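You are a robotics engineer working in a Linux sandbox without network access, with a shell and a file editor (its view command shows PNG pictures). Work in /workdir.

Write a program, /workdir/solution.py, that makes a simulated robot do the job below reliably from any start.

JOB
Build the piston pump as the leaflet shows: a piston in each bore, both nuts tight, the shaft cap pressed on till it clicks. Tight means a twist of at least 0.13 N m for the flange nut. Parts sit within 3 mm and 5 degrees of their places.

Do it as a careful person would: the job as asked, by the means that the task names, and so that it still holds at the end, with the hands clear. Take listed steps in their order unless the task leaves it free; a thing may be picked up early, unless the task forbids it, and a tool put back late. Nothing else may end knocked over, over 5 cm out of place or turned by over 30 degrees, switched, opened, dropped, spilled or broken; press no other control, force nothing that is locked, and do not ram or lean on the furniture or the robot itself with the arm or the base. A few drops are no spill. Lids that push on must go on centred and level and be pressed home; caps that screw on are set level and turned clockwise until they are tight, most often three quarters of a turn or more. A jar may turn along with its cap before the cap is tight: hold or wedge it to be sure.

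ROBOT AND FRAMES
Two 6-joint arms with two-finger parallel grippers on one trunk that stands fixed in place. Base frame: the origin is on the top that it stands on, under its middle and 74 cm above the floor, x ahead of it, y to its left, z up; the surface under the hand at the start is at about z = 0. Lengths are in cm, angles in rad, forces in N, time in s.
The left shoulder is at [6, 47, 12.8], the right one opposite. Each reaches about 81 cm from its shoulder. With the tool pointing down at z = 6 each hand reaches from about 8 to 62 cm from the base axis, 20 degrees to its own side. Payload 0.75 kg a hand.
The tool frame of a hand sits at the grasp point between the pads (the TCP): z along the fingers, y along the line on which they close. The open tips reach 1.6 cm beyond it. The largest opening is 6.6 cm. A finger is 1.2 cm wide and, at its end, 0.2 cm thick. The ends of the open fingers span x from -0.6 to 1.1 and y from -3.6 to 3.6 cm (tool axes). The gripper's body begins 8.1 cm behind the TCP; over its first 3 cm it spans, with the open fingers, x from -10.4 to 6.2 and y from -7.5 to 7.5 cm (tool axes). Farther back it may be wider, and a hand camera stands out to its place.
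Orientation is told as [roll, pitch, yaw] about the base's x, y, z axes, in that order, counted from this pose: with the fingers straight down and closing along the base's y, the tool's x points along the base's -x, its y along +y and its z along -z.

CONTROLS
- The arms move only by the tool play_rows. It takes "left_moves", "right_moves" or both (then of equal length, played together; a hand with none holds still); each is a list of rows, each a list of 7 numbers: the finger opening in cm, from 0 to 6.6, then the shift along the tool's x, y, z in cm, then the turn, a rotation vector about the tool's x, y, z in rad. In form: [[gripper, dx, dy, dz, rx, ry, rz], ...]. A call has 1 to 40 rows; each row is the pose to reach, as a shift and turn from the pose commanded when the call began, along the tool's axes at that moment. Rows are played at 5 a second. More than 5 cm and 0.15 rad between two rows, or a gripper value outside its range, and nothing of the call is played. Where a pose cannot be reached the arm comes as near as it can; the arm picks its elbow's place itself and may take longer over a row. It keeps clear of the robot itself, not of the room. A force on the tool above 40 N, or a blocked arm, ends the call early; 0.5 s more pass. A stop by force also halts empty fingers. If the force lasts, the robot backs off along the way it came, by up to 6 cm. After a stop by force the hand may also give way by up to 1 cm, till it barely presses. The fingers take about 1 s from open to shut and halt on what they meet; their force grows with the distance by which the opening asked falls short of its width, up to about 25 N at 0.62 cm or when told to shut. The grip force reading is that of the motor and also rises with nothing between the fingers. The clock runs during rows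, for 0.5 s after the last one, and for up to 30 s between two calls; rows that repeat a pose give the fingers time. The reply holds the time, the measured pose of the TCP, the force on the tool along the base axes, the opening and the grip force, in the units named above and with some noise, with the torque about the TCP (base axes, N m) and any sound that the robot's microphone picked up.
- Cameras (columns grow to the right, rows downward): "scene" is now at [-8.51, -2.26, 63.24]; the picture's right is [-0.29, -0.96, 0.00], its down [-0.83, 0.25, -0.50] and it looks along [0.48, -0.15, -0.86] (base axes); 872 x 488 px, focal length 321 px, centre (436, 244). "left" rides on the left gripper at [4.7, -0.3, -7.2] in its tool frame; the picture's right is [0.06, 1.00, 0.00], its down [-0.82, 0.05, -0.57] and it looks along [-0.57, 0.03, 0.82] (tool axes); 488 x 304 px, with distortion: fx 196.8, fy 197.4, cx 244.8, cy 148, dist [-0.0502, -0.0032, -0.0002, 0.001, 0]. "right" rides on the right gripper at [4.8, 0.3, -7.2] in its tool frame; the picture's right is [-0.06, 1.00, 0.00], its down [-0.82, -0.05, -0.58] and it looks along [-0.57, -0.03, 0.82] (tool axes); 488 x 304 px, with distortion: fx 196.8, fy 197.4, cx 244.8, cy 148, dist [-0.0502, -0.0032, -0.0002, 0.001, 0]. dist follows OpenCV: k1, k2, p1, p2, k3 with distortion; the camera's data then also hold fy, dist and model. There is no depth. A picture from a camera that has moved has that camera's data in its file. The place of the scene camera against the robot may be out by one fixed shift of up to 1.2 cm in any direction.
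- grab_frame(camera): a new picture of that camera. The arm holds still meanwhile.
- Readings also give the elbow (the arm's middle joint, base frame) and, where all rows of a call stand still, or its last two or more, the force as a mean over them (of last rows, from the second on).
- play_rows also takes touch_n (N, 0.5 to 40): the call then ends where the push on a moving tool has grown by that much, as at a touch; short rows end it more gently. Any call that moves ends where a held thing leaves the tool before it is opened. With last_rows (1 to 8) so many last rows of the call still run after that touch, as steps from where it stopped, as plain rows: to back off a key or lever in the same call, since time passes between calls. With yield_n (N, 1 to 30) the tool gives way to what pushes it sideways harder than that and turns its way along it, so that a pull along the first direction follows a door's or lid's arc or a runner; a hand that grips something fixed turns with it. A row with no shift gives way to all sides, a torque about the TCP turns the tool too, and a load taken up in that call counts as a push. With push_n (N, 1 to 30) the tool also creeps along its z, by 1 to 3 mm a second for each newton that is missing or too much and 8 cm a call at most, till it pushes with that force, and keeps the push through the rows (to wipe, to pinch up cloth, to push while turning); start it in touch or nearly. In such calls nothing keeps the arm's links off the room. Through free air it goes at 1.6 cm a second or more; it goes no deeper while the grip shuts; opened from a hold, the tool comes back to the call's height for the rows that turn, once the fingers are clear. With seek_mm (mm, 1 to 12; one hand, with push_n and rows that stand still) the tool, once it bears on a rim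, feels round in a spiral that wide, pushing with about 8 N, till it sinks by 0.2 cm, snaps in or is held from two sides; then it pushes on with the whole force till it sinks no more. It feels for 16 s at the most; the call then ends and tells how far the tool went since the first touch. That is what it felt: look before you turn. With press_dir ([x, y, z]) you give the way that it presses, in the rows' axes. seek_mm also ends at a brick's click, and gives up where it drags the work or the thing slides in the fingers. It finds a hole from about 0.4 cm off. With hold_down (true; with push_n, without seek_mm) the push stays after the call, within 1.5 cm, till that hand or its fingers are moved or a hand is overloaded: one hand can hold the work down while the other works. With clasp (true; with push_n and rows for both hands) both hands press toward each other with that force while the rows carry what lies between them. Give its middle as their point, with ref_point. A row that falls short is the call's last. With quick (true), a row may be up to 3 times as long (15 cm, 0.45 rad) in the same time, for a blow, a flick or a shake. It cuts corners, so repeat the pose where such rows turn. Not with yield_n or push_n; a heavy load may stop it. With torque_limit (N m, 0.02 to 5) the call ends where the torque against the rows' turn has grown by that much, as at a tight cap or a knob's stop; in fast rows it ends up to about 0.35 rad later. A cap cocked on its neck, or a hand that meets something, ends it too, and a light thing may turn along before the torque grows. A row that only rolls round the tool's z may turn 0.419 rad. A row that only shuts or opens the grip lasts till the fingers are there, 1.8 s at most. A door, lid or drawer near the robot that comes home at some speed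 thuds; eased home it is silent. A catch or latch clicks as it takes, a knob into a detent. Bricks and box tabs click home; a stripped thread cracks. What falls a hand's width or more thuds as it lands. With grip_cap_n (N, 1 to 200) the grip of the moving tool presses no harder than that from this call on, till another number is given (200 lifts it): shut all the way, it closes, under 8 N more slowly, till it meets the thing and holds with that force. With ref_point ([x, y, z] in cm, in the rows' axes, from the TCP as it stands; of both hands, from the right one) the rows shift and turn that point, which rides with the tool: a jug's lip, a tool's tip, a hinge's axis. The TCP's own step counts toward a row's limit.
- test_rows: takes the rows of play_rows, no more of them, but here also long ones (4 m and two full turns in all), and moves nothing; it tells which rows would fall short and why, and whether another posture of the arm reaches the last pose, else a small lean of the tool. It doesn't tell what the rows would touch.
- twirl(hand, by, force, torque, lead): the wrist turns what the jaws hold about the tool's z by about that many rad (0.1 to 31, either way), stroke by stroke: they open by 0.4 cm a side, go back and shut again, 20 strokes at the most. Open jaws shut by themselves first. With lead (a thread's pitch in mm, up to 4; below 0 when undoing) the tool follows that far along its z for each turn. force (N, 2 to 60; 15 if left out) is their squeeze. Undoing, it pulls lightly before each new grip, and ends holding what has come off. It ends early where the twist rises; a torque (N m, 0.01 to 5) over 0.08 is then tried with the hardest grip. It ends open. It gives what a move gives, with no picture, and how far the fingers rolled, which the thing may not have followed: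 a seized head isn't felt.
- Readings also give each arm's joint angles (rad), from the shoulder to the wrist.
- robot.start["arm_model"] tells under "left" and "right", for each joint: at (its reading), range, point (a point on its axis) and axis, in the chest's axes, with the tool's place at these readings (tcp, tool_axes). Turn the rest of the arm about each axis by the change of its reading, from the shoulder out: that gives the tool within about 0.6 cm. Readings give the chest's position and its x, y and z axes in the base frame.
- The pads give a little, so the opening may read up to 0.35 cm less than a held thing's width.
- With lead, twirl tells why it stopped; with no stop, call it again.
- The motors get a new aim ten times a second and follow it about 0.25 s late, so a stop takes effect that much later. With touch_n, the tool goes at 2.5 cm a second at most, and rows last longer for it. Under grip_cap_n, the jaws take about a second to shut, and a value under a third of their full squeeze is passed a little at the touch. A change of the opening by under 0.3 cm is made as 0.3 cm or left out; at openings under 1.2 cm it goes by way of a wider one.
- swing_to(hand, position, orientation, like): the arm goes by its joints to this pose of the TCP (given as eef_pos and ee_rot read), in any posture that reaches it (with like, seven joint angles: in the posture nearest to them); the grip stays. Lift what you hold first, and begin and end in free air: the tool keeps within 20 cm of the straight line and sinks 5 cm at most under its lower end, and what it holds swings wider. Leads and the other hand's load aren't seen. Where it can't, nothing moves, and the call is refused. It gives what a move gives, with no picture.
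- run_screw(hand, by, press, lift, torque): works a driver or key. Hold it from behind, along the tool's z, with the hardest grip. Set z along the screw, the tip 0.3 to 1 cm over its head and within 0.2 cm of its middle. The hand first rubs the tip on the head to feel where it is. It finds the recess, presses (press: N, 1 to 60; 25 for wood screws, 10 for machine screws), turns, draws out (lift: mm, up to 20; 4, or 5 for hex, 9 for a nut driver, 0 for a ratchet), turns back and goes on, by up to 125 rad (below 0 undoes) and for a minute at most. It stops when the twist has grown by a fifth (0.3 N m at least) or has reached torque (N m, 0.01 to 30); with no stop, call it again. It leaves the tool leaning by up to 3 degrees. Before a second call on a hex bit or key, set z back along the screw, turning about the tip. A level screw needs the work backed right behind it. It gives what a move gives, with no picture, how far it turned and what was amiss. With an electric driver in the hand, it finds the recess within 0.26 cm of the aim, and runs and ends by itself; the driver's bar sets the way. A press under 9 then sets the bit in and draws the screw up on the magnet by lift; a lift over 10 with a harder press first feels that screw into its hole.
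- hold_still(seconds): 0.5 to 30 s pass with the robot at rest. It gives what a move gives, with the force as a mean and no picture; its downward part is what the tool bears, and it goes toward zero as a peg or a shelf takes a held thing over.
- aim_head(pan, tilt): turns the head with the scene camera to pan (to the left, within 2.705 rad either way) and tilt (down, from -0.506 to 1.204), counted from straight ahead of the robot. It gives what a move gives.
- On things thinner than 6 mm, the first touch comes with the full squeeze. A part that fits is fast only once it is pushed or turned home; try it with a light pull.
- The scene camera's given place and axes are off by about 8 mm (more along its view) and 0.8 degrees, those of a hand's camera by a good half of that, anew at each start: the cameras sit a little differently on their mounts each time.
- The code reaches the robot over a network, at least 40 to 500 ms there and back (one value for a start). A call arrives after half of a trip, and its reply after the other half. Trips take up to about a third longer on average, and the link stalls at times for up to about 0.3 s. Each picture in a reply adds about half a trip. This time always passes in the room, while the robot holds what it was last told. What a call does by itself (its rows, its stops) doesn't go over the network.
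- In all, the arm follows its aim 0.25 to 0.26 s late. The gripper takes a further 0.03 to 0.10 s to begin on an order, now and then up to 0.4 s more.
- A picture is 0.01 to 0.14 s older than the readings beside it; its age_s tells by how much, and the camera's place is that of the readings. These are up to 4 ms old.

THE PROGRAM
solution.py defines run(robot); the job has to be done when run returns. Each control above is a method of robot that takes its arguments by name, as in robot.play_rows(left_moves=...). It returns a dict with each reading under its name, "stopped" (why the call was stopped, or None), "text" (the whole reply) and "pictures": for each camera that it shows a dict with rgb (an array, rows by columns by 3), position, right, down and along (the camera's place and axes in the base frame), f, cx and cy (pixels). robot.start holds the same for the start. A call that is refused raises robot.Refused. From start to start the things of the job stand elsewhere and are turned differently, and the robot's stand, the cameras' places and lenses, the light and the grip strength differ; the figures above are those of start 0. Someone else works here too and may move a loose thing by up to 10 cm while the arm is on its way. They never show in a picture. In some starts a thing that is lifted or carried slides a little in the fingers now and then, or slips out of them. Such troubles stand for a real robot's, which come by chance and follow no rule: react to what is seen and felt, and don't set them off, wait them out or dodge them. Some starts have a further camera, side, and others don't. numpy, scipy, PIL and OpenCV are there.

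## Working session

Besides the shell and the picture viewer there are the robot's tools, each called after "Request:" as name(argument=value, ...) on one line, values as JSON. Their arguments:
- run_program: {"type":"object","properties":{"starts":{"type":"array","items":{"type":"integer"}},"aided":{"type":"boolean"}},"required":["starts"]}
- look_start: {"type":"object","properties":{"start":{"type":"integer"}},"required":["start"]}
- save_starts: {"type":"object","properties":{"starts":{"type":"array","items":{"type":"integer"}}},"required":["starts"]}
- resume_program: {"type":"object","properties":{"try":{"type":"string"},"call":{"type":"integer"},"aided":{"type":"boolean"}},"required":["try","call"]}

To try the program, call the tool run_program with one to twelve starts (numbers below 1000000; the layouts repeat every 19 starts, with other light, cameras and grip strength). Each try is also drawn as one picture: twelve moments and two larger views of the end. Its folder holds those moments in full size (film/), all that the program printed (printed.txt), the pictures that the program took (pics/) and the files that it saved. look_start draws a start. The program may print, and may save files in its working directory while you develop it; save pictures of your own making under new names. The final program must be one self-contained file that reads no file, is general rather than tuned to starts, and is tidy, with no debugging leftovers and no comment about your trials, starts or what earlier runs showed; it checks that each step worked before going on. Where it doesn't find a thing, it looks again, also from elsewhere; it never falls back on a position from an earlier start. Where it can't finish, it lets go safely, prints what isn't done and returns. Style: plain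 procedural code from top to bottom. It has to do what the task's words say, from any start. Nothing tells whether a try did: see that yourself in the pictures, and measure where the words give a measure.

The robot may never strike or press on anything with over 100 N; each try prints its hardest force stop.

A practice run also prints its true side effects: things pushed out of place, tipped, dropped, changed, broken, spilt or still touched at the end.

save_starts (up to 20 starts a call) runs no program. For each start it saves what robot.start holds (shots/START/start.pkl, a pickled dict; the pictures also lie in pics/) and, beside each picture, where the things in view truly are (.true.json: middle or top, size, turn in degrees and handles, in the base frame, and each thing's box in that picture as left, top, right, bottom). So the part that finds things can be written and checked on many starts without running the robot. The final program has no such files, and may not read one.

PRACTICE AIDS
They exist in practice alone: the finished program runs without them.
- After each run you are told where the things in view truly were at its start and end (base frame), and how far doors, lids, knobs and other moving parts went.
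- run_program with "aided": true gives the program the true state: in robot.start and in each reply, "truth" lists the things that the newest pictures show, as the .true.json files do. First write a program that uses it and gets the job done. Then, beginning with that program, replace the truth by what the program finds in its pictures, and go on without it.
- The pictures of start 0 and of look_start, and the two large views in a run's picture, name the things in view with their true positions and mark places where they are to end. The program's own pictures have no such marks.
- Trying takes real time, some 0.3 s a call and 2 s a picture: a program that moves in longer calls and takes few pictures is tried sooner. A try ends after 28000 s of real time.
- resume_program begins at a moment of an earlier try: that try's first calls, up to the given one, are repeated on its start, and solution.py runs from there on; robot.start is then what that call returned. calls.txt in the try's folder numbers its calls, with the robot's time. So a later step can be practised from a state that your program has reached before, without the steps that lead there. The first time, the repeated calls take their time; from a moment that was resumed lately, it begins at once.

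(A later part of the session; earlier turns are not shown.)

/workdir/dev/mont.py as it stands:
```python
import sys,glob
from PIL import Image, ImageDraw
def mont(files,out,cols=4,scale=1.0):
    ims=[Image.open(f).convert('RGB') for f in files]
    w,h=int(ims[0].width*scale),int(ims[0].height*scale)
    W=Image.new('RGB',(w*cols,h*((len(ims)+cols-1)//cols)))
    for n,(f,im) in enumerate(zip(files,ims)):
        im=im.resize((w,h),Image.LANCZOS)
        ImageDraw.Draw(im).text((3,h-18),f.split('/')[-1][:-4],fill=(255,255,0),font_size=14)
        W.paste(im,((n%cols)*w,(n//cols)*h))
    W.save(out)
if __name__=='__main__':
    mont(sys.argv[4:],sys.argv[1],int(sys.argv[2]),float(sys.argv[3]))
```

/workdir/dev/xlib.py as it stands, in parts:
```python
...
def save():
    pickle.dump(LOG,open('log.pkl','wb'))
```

```bash
cd /workdir; cut -c1-160 runs/004_start0/printed.txt | head -60; ls runs/004_start0/pics/*.png | wc -l; F=($(ls runs/004_start0/pics/*.png | tail -n +4)); python3 dev/mont.py pics/m0.png 4 1 ${F[@]:0:16};python3 dev/mont.py pics/m1.png 4 1 ${F[@]:16:18};python3 dev/mont.py pics/m2.png 4 1 ${F[@]:34:24}
```

```text
go right t 1.0 cmd [ 39.61 -46.98  20.45] err [ 0.    0.03 -0.01] rot [ 0.115 -0.057 -0.001] F [0.2, 0.4, 0.8] w 6.6 None
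go right t 3.5 cmd [ 31.3 -31.8  22. ] err [ 0.44  0.03 -0.4 ] rot [-0.55   0.139 -0.4  ] F [5.6, 2.9, 1.9] w 6.6 None
housing right t 5.0 cmd [ 31.3 -31.8  22. ] err [ 0.28  0.1  -0.43] rot [-0.609  0.236 -0.113] F [5.7, 3.0, 1.0] w 6.6 None
housing right t 7.5 cmd [ 34.638 -29.795  17.211] err [-0.078 -0.095  0.009] rot [-0.485 -0.424  0.095] F [-6.3, -4.0, -2.8] w 6.6 None
housing right t 10.2 cmd [ 31.3 -31.8  15. ] err [ 0.14  0.01 -0.35] rot [-1.022  0.589  0.005] F [5.3, 3.1, 1.0] w 6.6 None
housing right t 14.0 cmd [ 31.3 -31.8  15. ] err [ 0.09  0.   -0.37] rot [-0.774  0.45  -0.233] F [3.9, 2.9, -0.1] w 6.6 None
housing right t 19.8 cmd [ 31.3 -31.8  15. ] err [ 0.05 -0.03 -0.35] rot [-0.76   0.516  0.057] F [1.7, 1.4, -0.6] w 6.6 None
housing right t 24.9 cmd [ 28.012 -33.775  15.021] err [ 0.068  0.055 -0.111] rot [-0.784  0.129 -0.04 ] F [3.2, 4.2, 2.5] w 6.6 None
housing right t 28.5 cmd [ 27.071 -30.213  14.603] err [-0.081 -0.307 -0.093] rot [-0.264 -0.574  0.311] F [-2.2, -4.2, -1.4] w 6.6 None
housing right t 32.9 cmd [ 29.362 -35.11   15.021] err [-0.232 -0.12  -0.141] rot [-0.403 -0.58   0.074] F [-4.0, -0.2, -2.8] w 6.6 None
go right t 34.9 cmd [ 29.362 -35.11   19.   ] err [-0.152 -0.03  -0.74 ] rot [-0.417  0.536  0.193] F [1.2, 0.3, -4.4] w 6.6 None
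go right t 37.1 cmd [ 17.  -26.3  22. ] err [-0.03 -0.26 -0.33] rot [-0.256 -0.967 -0.194] F [-2.0, -3.7, -3.1] w 6.6 None
shaftholder right t 38.6 cmd [ 17.  -26.3  22. ] err [-0.1  -0.23 -0.29] rot [-0.411 -1.015 -0.135] F [-1.2, -4.0, -2.2] w 6.6 None
shaftholder right t 41.3 cmd [ 19.741 -21.142  15.816] err [-0.031 -0.218 -0.216] rot [-0.5   -0.69  -0.063] F [-3.6, -4.0, -2.2] w 6.6 None
shaftholder right t 46.3 cmd [ 17.  -26.3  16. ] err [ 0.06  0.04 -0.31] rot [-1.221 -0.656  0.03 ] F [2.2, 4.5, 1.9] w 6.6 None
shaftholder right t 53.2 cmd [ 17.  -26.3  16. ] err [ 0.08 -0.04 -0.4 ] rot [-1.105 -0.513  0.031] F [1.8, 1.3, -1.1] w 6.6 None
shaftholder right t 62.1 cmd [ 17.  -26.3  16. ] err [ 0.05 -0.06 -0.38] rot [-1.052 -0.362 -0.179] F [0.5, 2.0, -0.6] w 6.6 None
shaftholder right t 73.7 cmd [ 17.  -26.3  16. ] err [ 0.05 -0.12 -0.32] rot [-1.059 -0.574  0.157] F [-0.1, 1.0, -1.2] w 6.6 None
go right t 75.4 cmd [ 17.  -26.3  19. ] err [ 0.03 -0.05 -0.91] rot [-1.768 -0.209  0.039] F [-0.2, -0.1, -5.0] w 6.6 None
go right t 76.9 cmd [ 19.4 -20.8  19. ] err [-0.14 -0.54 -0.23] rot [-0.946 -0.464 -0.342] F [-2.0, -4.7, -2.0] w 6.6 None
collar right t 78.9 cmd [ 19.4 -20.8   7.6] err [0.17 0.02 0.22] rot [-0.06  -0.808 -0.116] F [0.0, 0.9, 3.3] w 6.6 None
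collar right t 81.6 cmd [ 19.266 -18.858   7.205] err [ 0.144 -0.342 -0.145] rot [-0.409 -0.766 -0.03 ] F [-1.5, -5.7, -0.5] w 6.6 None
collar right t 93.5 cmd [ 20.655 -20.02    7.377] err [ 0.055 -0.31  -0.157] rot [-0.226 -0.678 -0.34 ] F [-3.6, -4.4, -1.2] w 6.6 None
go right t 95.7 cmd [ 20.655 -20.02   19.   ] err [ 0.105 -0.09  -1.3  ] rot [-1.639  0.269 -0.163] F [-0.3, -0.3, -3.7] w 6.6 None
go right t 101.0 cmd [  9.4 -13.6  19. ] err [ 0.08 -0.24 -0.45] rot [-0.495 -0.93   0.327] F [-0.4, -5.1, -3.4] w 6.6 None
barrel right t 102.6 cmd [  9.4 -13.6  17. ] err [ 0.09 -0.09  0.05] rot [-0.097 -0.969  0.209] F [1.2, 0.8, 3.7] w 6.6 None
barrel right t 105.2 cmd [  9.676 -10.888  11.447] err [ 0.064 -0.352 -0.427] rot [-0.799 -1.028  0.169] F [-0.9, -8.1, -0.5] w 6.6 None
barrel right t 107.8 cmd [  9.4 -13.6  10. ] err [ 0.13 -0.11 -0.98] rot [-1.984 -0.838  0.226] F [1.9, 6.9, 0.7] w 6.6 None
barrel right t 110.8 cmd [  9.157 -15.985   9.388] err [ 0.103 -0.095 -0.668] rot [-1.509 -0.717 -0.018] F [0.1, 5.3, -0.1] w 6.6 None
barrel right t 115.8 cmd [  9.4 -13.6  10. ] err [ 0.05 -0.32 -0.41] rot [-0.587 -0.878  0.376] F [-0.4, -3.9, -0.9] w 6.6 None
barrel right t 121.8 cmd [  9.4 -13.6  10. ] err [ 0.19 -0.26 -0.35] rot [-0.652 -1.018 -0.25 ] F [-0.9, -3.0, -0.8] w 6.6 None
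go right t 123.7 cmd [  9.4 -13.6  19. ] err [ 0.12 -0.11 -1.59] rot [-2.29  -0.951 -0.161] F [-0.1, -0.9, -3.4] w 6.6 None
go right t 127.2 cmd [22.5 -2.  21. ] err [-0.24 -0.18 -0.47] rot [-0.6   -0.819  0.613] F [-2.7, -8.3, -3.9] w 6.6 None
fixture right t 128.7 cmd [22.5 -2.  21. ] err [-0.18 -0.06 -0.45] rot [-0.601 -0.818  0.441] F [-2.5, -8.4, -4.0] w 6.6 None
skip fixture 0 -0.3 13
fixture right t 131.2 cmd [22.5 -2.  13. ] err [-0.04  0.    0.07] rot [-0.549 -0.837  0.211] F [0.4, 2.4, 2.8] w 6.6 None
fixture right t 135.0 cmd [22.5 -2.  13. ] err [ 0.02  0.01 -0.22] rot [-0.698 -0.894  0.375] F [1.1, 1.7, 1.6] w 6.6 None
fixture right t 138.8 cmd [22.5 -2.  13. ] err [ 0.03 -0.01 -0.31] rot [-0.744 -0.845  0.154] F [1.3, 2.6, 1.8] w 6.6 None
fixture right t 146.3 cmd [22.5 -2.  13. ] err [ 0.05 -0.02 -0.48] rot [-0.797 -0.741  0.037] F [0.2, 1.6, 0.7] w 6.6 None
fixture right t 150.2 cmd [22.5 -2.  13. ] err [ 0.03 -0.14 -0.52] rot [-1.079 -0.605 -0.013] F [-0.3, -2.0, 0.1] w 6.6 None
fixture right t 156.7 cmd [21.18  -5.601 10.021] err [ 0.19  -0.159 -1.291] rot [-2.108 -0.102  0.127] F [3.1, 5.9, -0.2] w 6.6 None
fixture right t 160.5 cmd [18.692 -2.457 10.021] err [ 0.208 -0.413 -0.421] rot [-1.15  -0.895 -0.028] F [-0.3, -7.3, -0.5] w 6.6 None
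skip fixture 0 0.8 6
fixture right t 165.0 cmd [22.5 -2.   7. ] err [ 0.04 -0.31 -0.47] rot [-0.8   -0.683 -0.073] F [-2.5, -6.8, -0.6] w 6.6 None
go right t 167.2 cmd [22.5 -2.  19. ] err [ 0.13 -0.02 -2.36] rot [-2.863  0.022 -0.341] F [0.4, -1.4, -4.4] w 6.6 None
go right t 172.7 cmd [ 30. -40.  25.] err [ 0.33  0.17 -0.2 ] rot [-0.229 -0.001  0.286] F [4.4, 2.5, 2.2] w 6.6 None
go left t 173.8 cmd [27.86 31.27 34.52] err [ 0.   -0.01 -0.04] rot [-0.115 -0.114  0.115] F [-0.2, -0.5, 0.9] w 6.6 None
go left t 176.3 cmd [41.8 23.8 22.7] err [-0.38  0.17  0.12] rot [0.277 0.64  0.173] F [-5.5, 3.9, -3.0] w 6.6 None
plates left t 177.8 cmd [41.8 23.8 22.7] err [-0.28  0.11  0.13] rot [0.246 0.592 0.172] F [-4.8, 3.9, -4.0] w 6.6 None
plates left t 180.2 cmd [45.024 21.711 15.119] err [-0.054  0.059 -0.009] rot [0.064 0.3   0.206] F [-9.2, 6.5, -3.7] w 6.6 None
plates left t 182.6 cmd [41.8 23.8 12.7] err [-0.01 -0.07 -1.07] rot [0.808 1.251 0.172] F [7.1, -5.0, 0.3] w 6.6 None
plates left t 185.4 cmd [41.8 23.8 12.7] err [-0.04 -0.03 -1.04] rot [ 0.794  1.317 -0.467] F [0.7, -0.8, -2.0] w 6.6 None
plates left t 189.9 cmd [41.8 23.8 12.7] err [-0.01  0.03 -0.93] rot [0.802 1.318 0.525] F [1.2, -1.3, -0.8] w 6.6 None
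plates left t 195.1 cmd [37.975 24.087  9.721] err [ 0.135 -0.007 -0.551] rot [0.418 0.83  0.075] F [5.1, -4.4, -0.1] w 6.6 None
plates left t 198.0 cmd [41.8 23.8  6.7] err [-0.26  0.02  0.01] rot [ 0.127  0.163 -0.   ] F [-6.4, 3.7, -0.5] w 6.6 None
go left t 200.4 cmd [41.8 23.8 19. ] err [-0.07 -0.06 -1.64] rot [ 1.236  1.918 -0.019] F [0.2, 0.0, -4.0] w 6.6 None
go left t 202.1 cmd [43.1 32.2 19. ] err [ 0.18 -0.18 -0.97] rot [0.524 1.569 0.257] F [7.9, -3.1, 2.0] w 6.6 None
valve left t 204.4 cmd [43.1 32.2  6.7] err [ 0.06 -0.08  0.56] rot [-0.202 -0.387  0.376] F [1.5, -0.6, 2.7] w 6.6 None
valve left t 207.2 cmd [40.849 32.38   6.001] err [ 0.021  0.09  -0.511] rot [0.515 1.05  0.148] F [5.9, -2.5, -1.5] w 6.6 None
go left t 209.6 cmd [40.849 32.38  19.   ] err [-0.229  0.06  -1.25 ] rot [ 0.704  1.551 -0.045] F [0.6, -0.8, -3.4] w 6.6 None
59
```

View /workdir/pics/m0.png

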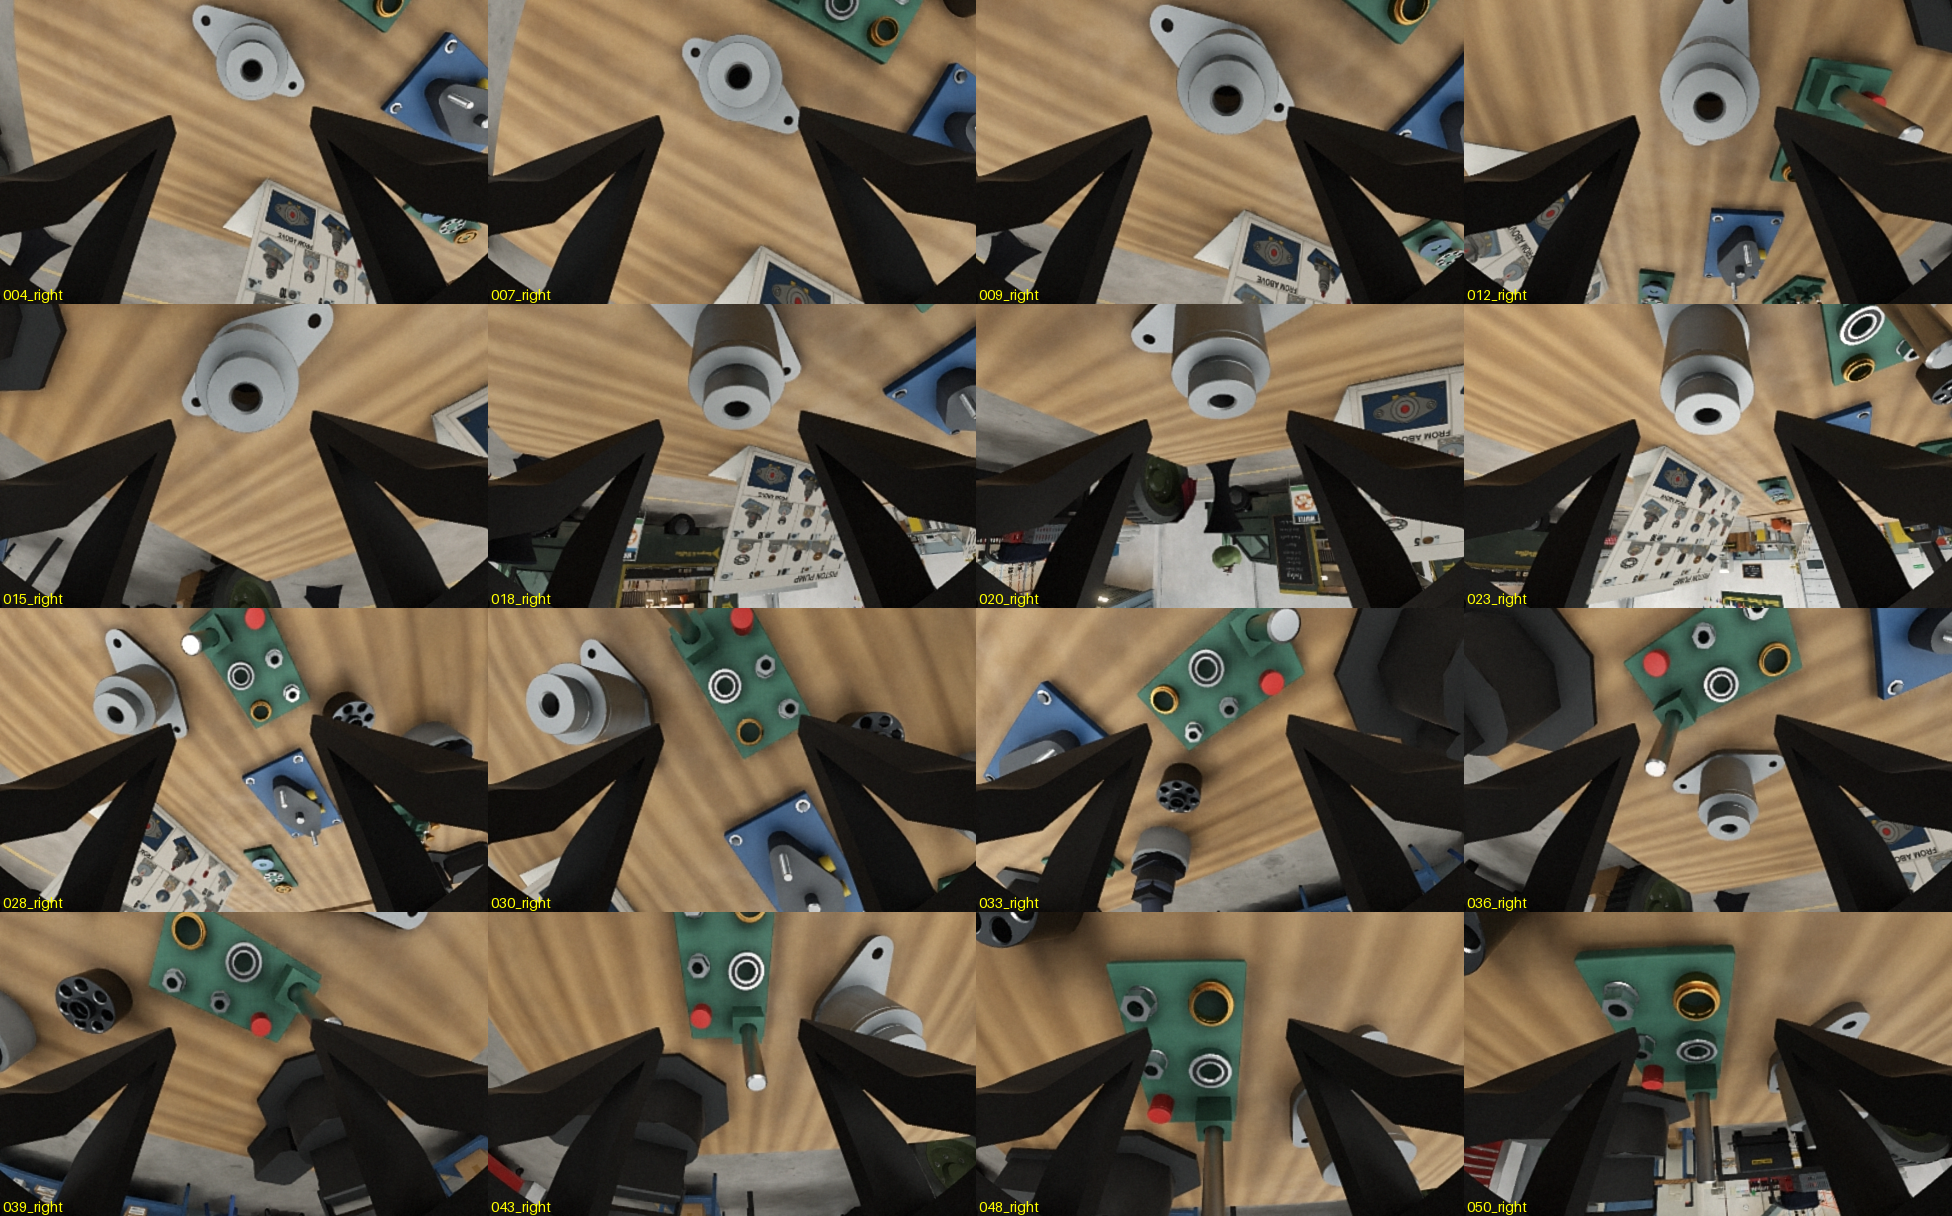

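View /workdir/pics/m1.png

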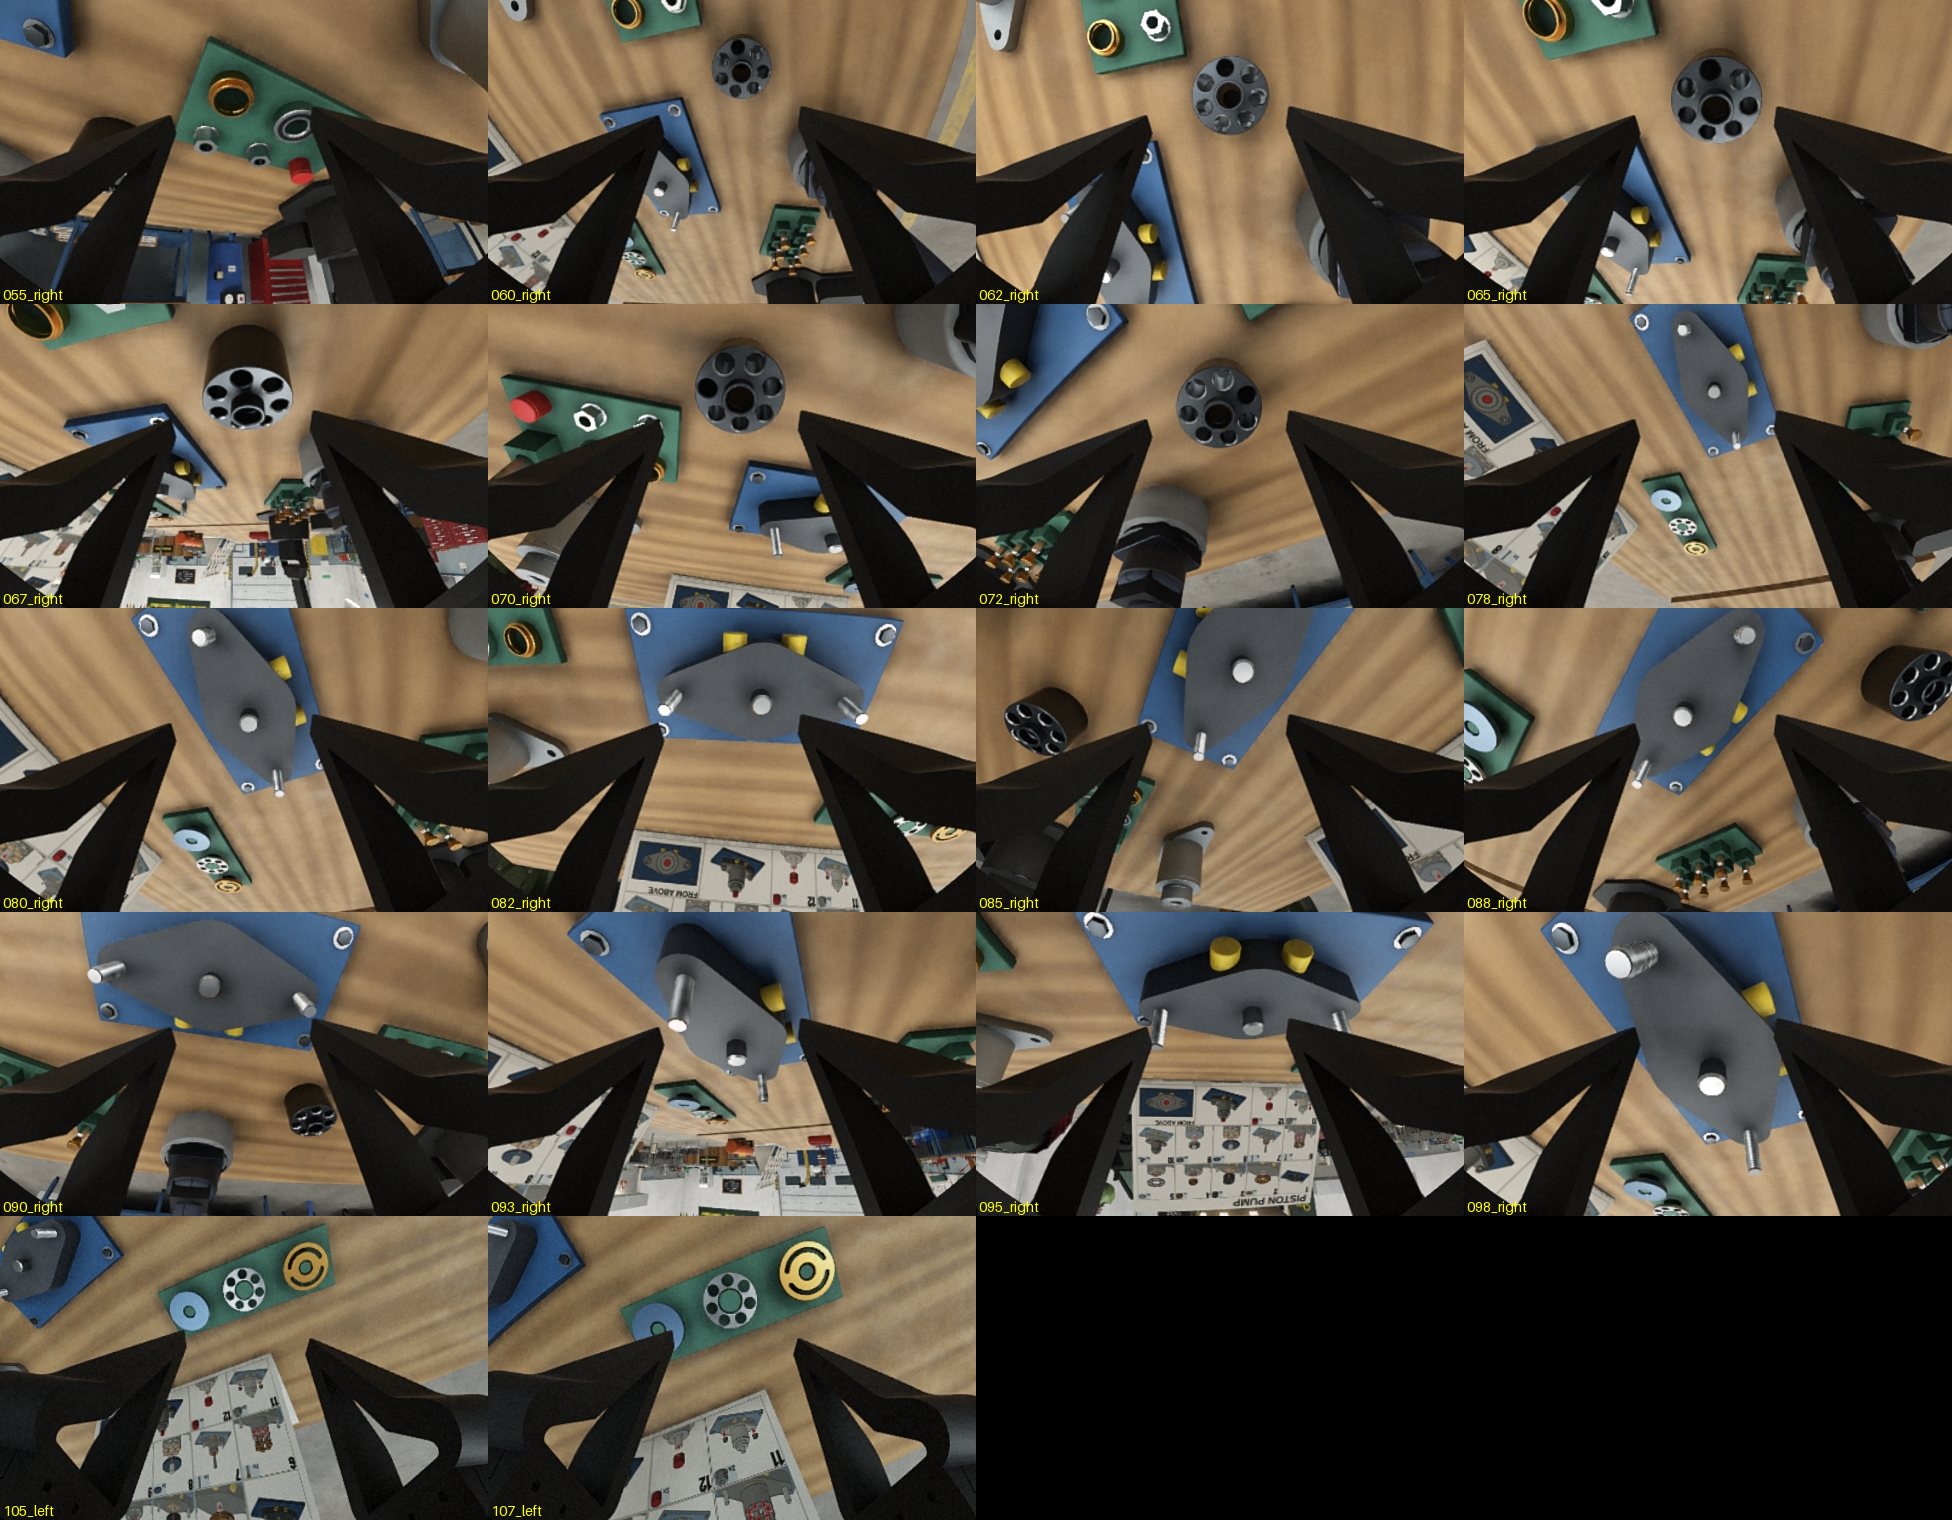

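View /workdir/pics/m2.png

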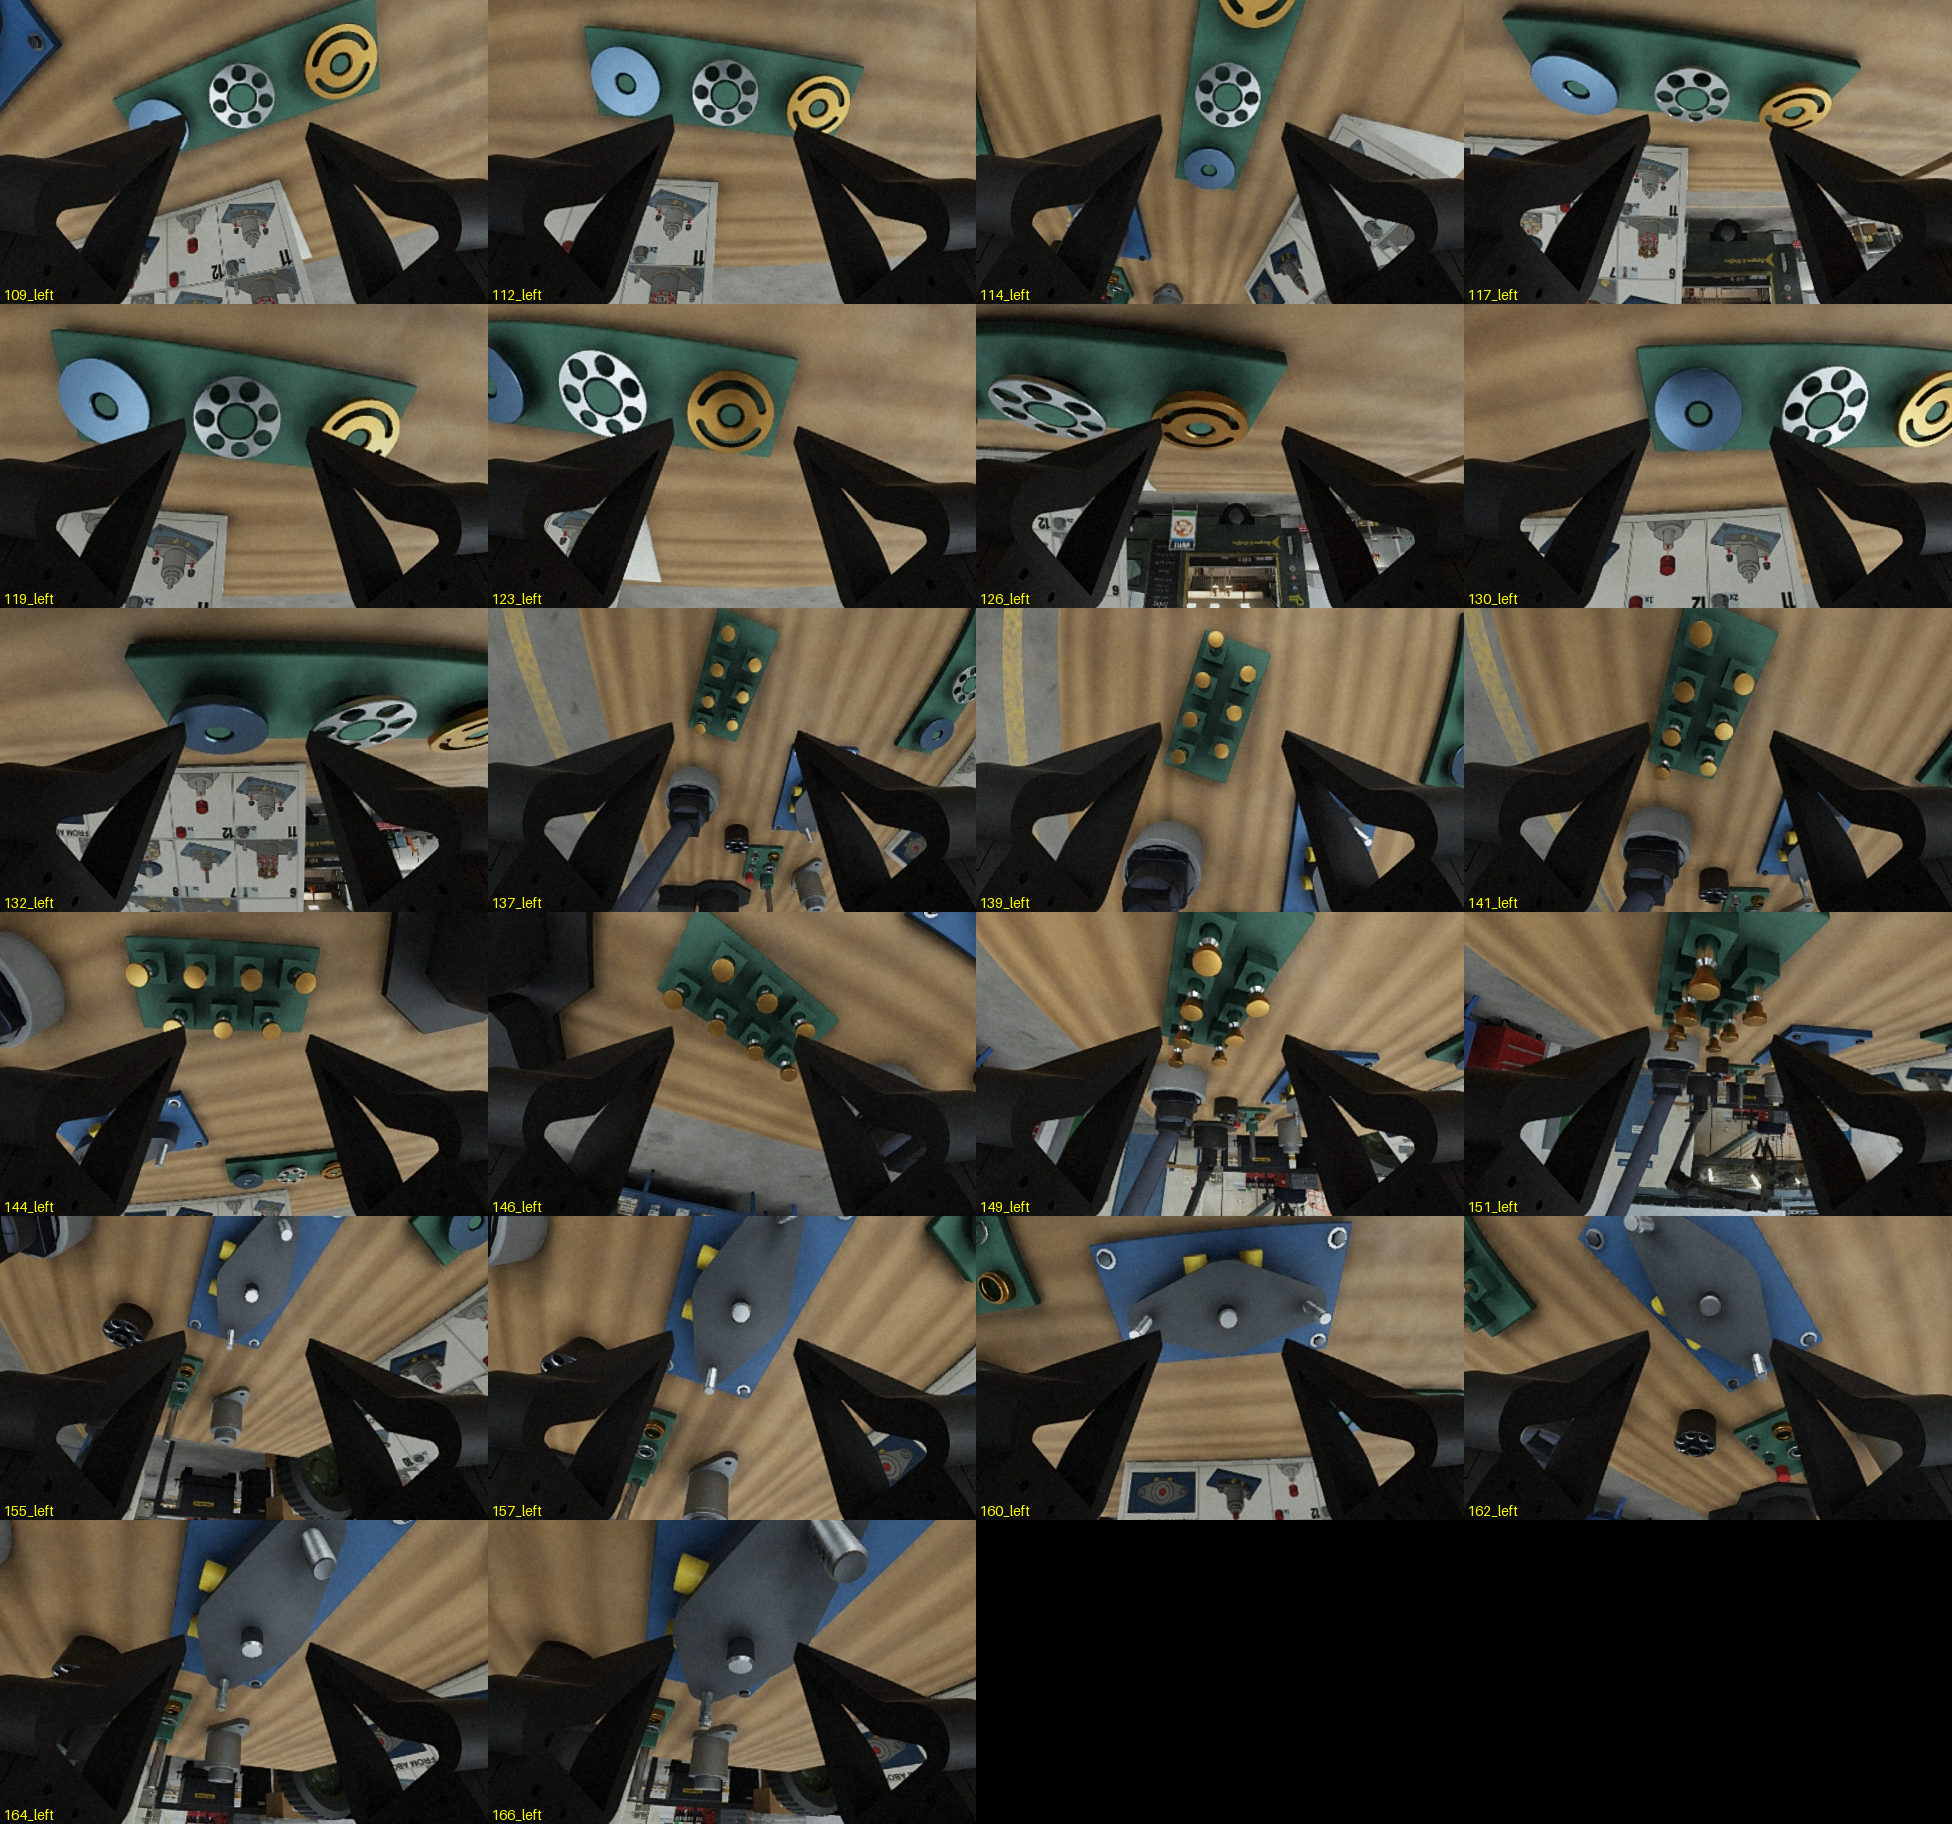

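```bash
cd /workdir; cat > dev/crop.py <<'E'
import sys
from PIL import Image, ImageDraw
def crops(items,out,cols=3,size=600,gain=1.0):
    W=Image.new('RGB',(size*cols,size*((len(items)+cols-1)//cols)))
    for n,(f,x,y,r) in enumerate(items):
        im=Image.open(f).convert('RGB').crop((x-r,y-r,x+r,y+r)).resize((size,size),Image.BICUBIC)
        if gain!=1: im=im.point(lambda v:255*(v/255)**gain)
        W.paste(im,((n%cols)*size,(n//cols)*size))
    W.save(out)
E
python3 -c "
import sys; sys.path.insert(0,'dev')
from crop import *
d='runs/004_start0/pics/'
crops([(d+'067_right.png',247,80,60),(d+'065_right.png',252,95,55),(d+'050_right.png',200,105,70),(d+'055_right.png',250,110,70),(d+'151_left.png',255,70,65),(d+'119_left.png',237,113,55),(d+'018_right.png',248,70,70),(d+'166_left.png',300,80,90),(d+'048_right.png',210,150,90)],'pics/a.png',3,600,0.7)"
```

```text
(no output)
```

View /workdir/pics/a.png

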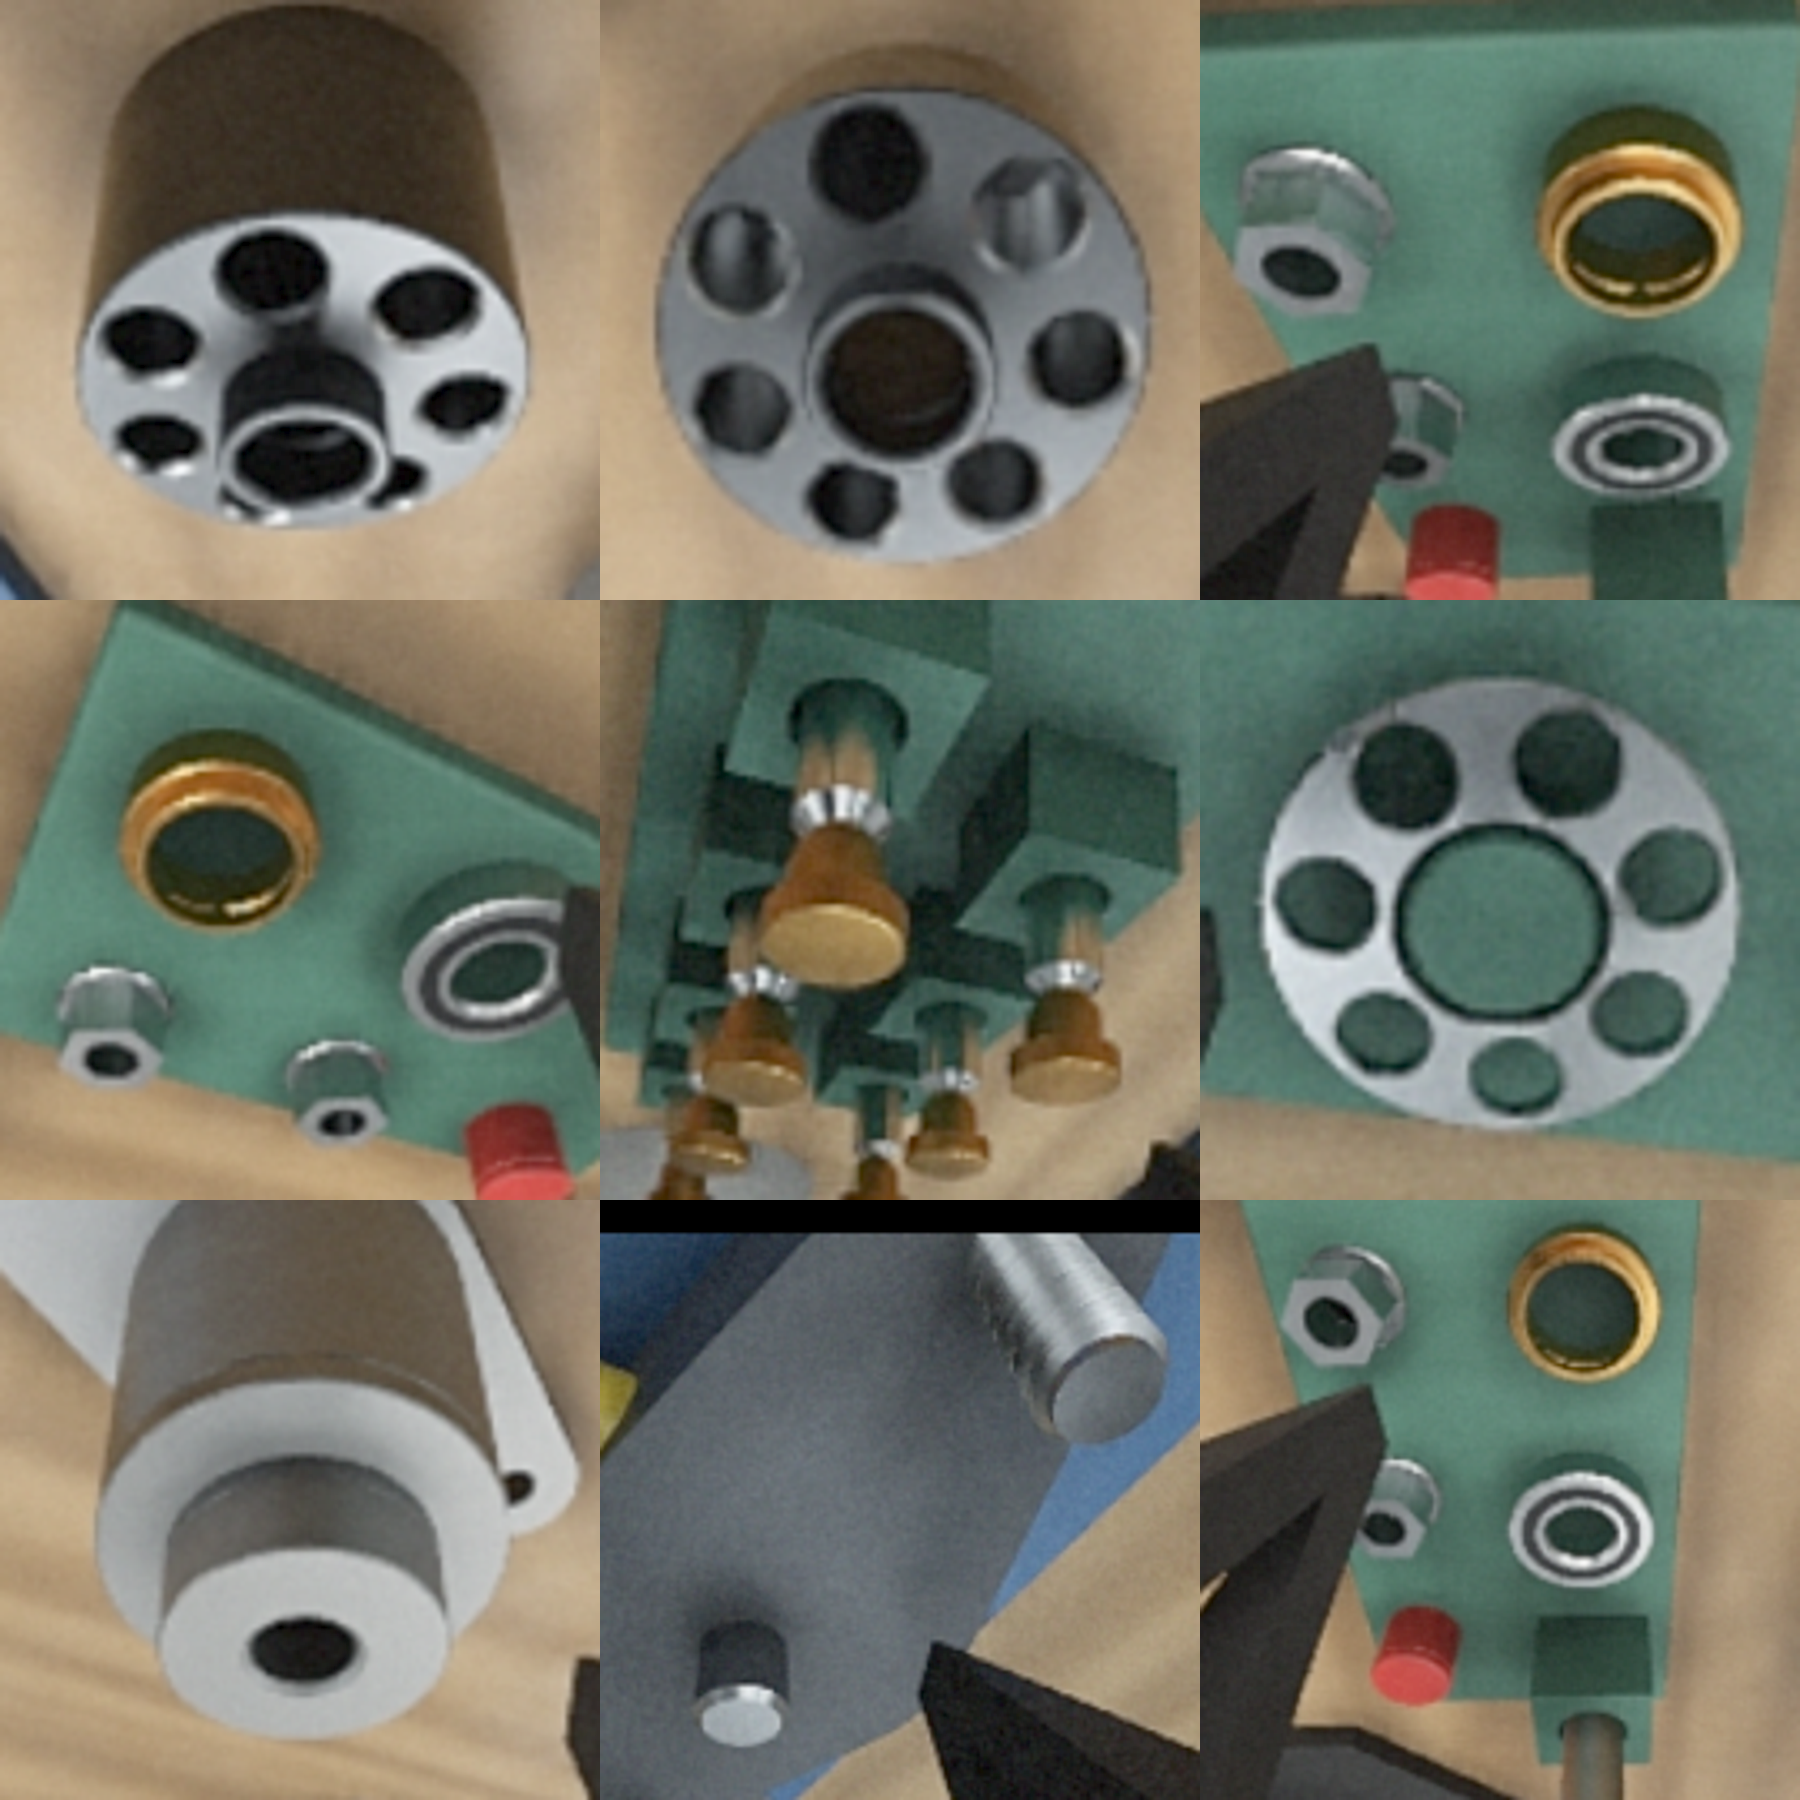

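```bash
cd /workdir; python3 - <<'E'
import json,glob,pickle
import numpy as np
np.set_printoptions(precision=2,suppress=True)
acc={}
for i in range(19):
    d={}
    for f in glob.glob(f'/workdir/shots/{i}/pics/*.true.json'):
        for t in json.load(open(f))['things']:
            d[(t['name'],tuple(t['centre']))]=t
    T=list(d.values())
    for hn,parts in {'shaft holder':['guide collar','shaft bearing','drive shaft','flange nut','shaft cap'],'plate holder':['valve plate','retainer plate','thrust plate'],'piston holder':['piston']}.items():
        H=[t for t in T if t['name']==hn]
        if not H: continue
        H=H[0]; a=np.radians(H['yaw']); R=np.array([[np.cos(a),np.sin(a)],[-np.sin(a),np.cos(a)]])
        for t in T:
            if t['name'] in parts:
                l=R@(np.array(t['centre'][:2])-H['centre'][:2])
                acc.setdefault((t['name'],round(l[0]/2+.1),round(l[1]/4+.5)),[]).append([*l,t['yaw']-H['yaw']])
for k,v in sorted(acc.items()): print(k,len(v),np.mean(v,0),np.std(v,0))
# fixture from head cams
for i,pts in {0:[(330,250),(427,226),(442,272),(339,300),(383,251),(347,256),(415,239)]}.items():
    p=pickle.load(open(f'shots/{i}/start.pkl','rb'))['pictures']['scene']
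    for (u,v),z in zip(pts,[1,1,1,1,4.5,6,6]):
        r=p['along']+p['right']*(u-p['cx'])/p['f']+p['down']*(v-p['cy'])/p['f']
        print(p['position']+r*(z-p['position'][2])/r[2])
E
```

```text
('drive shaft', 3, 1) 7 [5.53 2.18 0.  ] [0.03 0.05 0.  ]
('flange nut', -3, 0) 5 [-5.47 -2.59  0.  ] [0.03 0.03 0.  ]
('flange nut', 0, 0) 5 [-0.48 -2.62  0.  ] [0.01 0.04 0.  ]
('guide collar', -3, 1) 7 [-5.5  2.2  0. ] [0.05 0.04 0.  ]
('piston', -3, 0) 1 [-5.97 -2.11  0.  ] [0. 0. 0.]
('piston', -2, 1) 2 [-4.02  1.96  0.  ] [0.02 0.04 0.  ]
('piston', -1, 0) 1 [-1.97 -2.04  0.  ] [0. 0. 0.]
('piston', 0, 1) 1 [0.03 1.96 0.  ] [0. 0. 0.]
('piston', 1, 0) 1 [ 2.06 -2.06  0.  ] [0. 0. 0.]
('piston', 2, 1) 2 [4.05 2.04 0.  ] [0.02 0.   0.  ]
('piston', 3, 0) 1 [ 6.06 -1.99  0.  ] [0. 0. 0.]
('retainer plate', 0, 0) 7 [0. 0. 0.] [0. 0. 0.]
('shaft bearing', 0, 1) 7 [0.01 2.   0.  ] [0.05 0.02 0.  ]
('shaft cap', 2, 0) 6 [ 4.5  -2.82  0.  ] [0.03 0.02 0.  ]
('thrust plate', 4, 0) 2 [ 8.44 -0.02  0.  ] [0.01 0.01 0.  ]
('thrust plate', 4, 1) 5 [8.51 0.05 0.  ] [0.03 0.04 0.  ]
('valve plate', -4, 0) 2 [-8.53 -0.02  0.  ] [0.03 0.02 0.  ]
('valve plate', -4, 1) 5 [-8.49  0.06  0.  ] [0.05 0.05 0.  ]
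[31.5  10.23  1.  ]
[ 31.42 -12.1    1.  ]
[ 19.21 -11.94   1.  ]
[19.26  9.99  1.  ]
[25.82 -1.04  4.5 ]
[25.9   6.12  6.  ]
[25.82 -8.04  6.  ]
```

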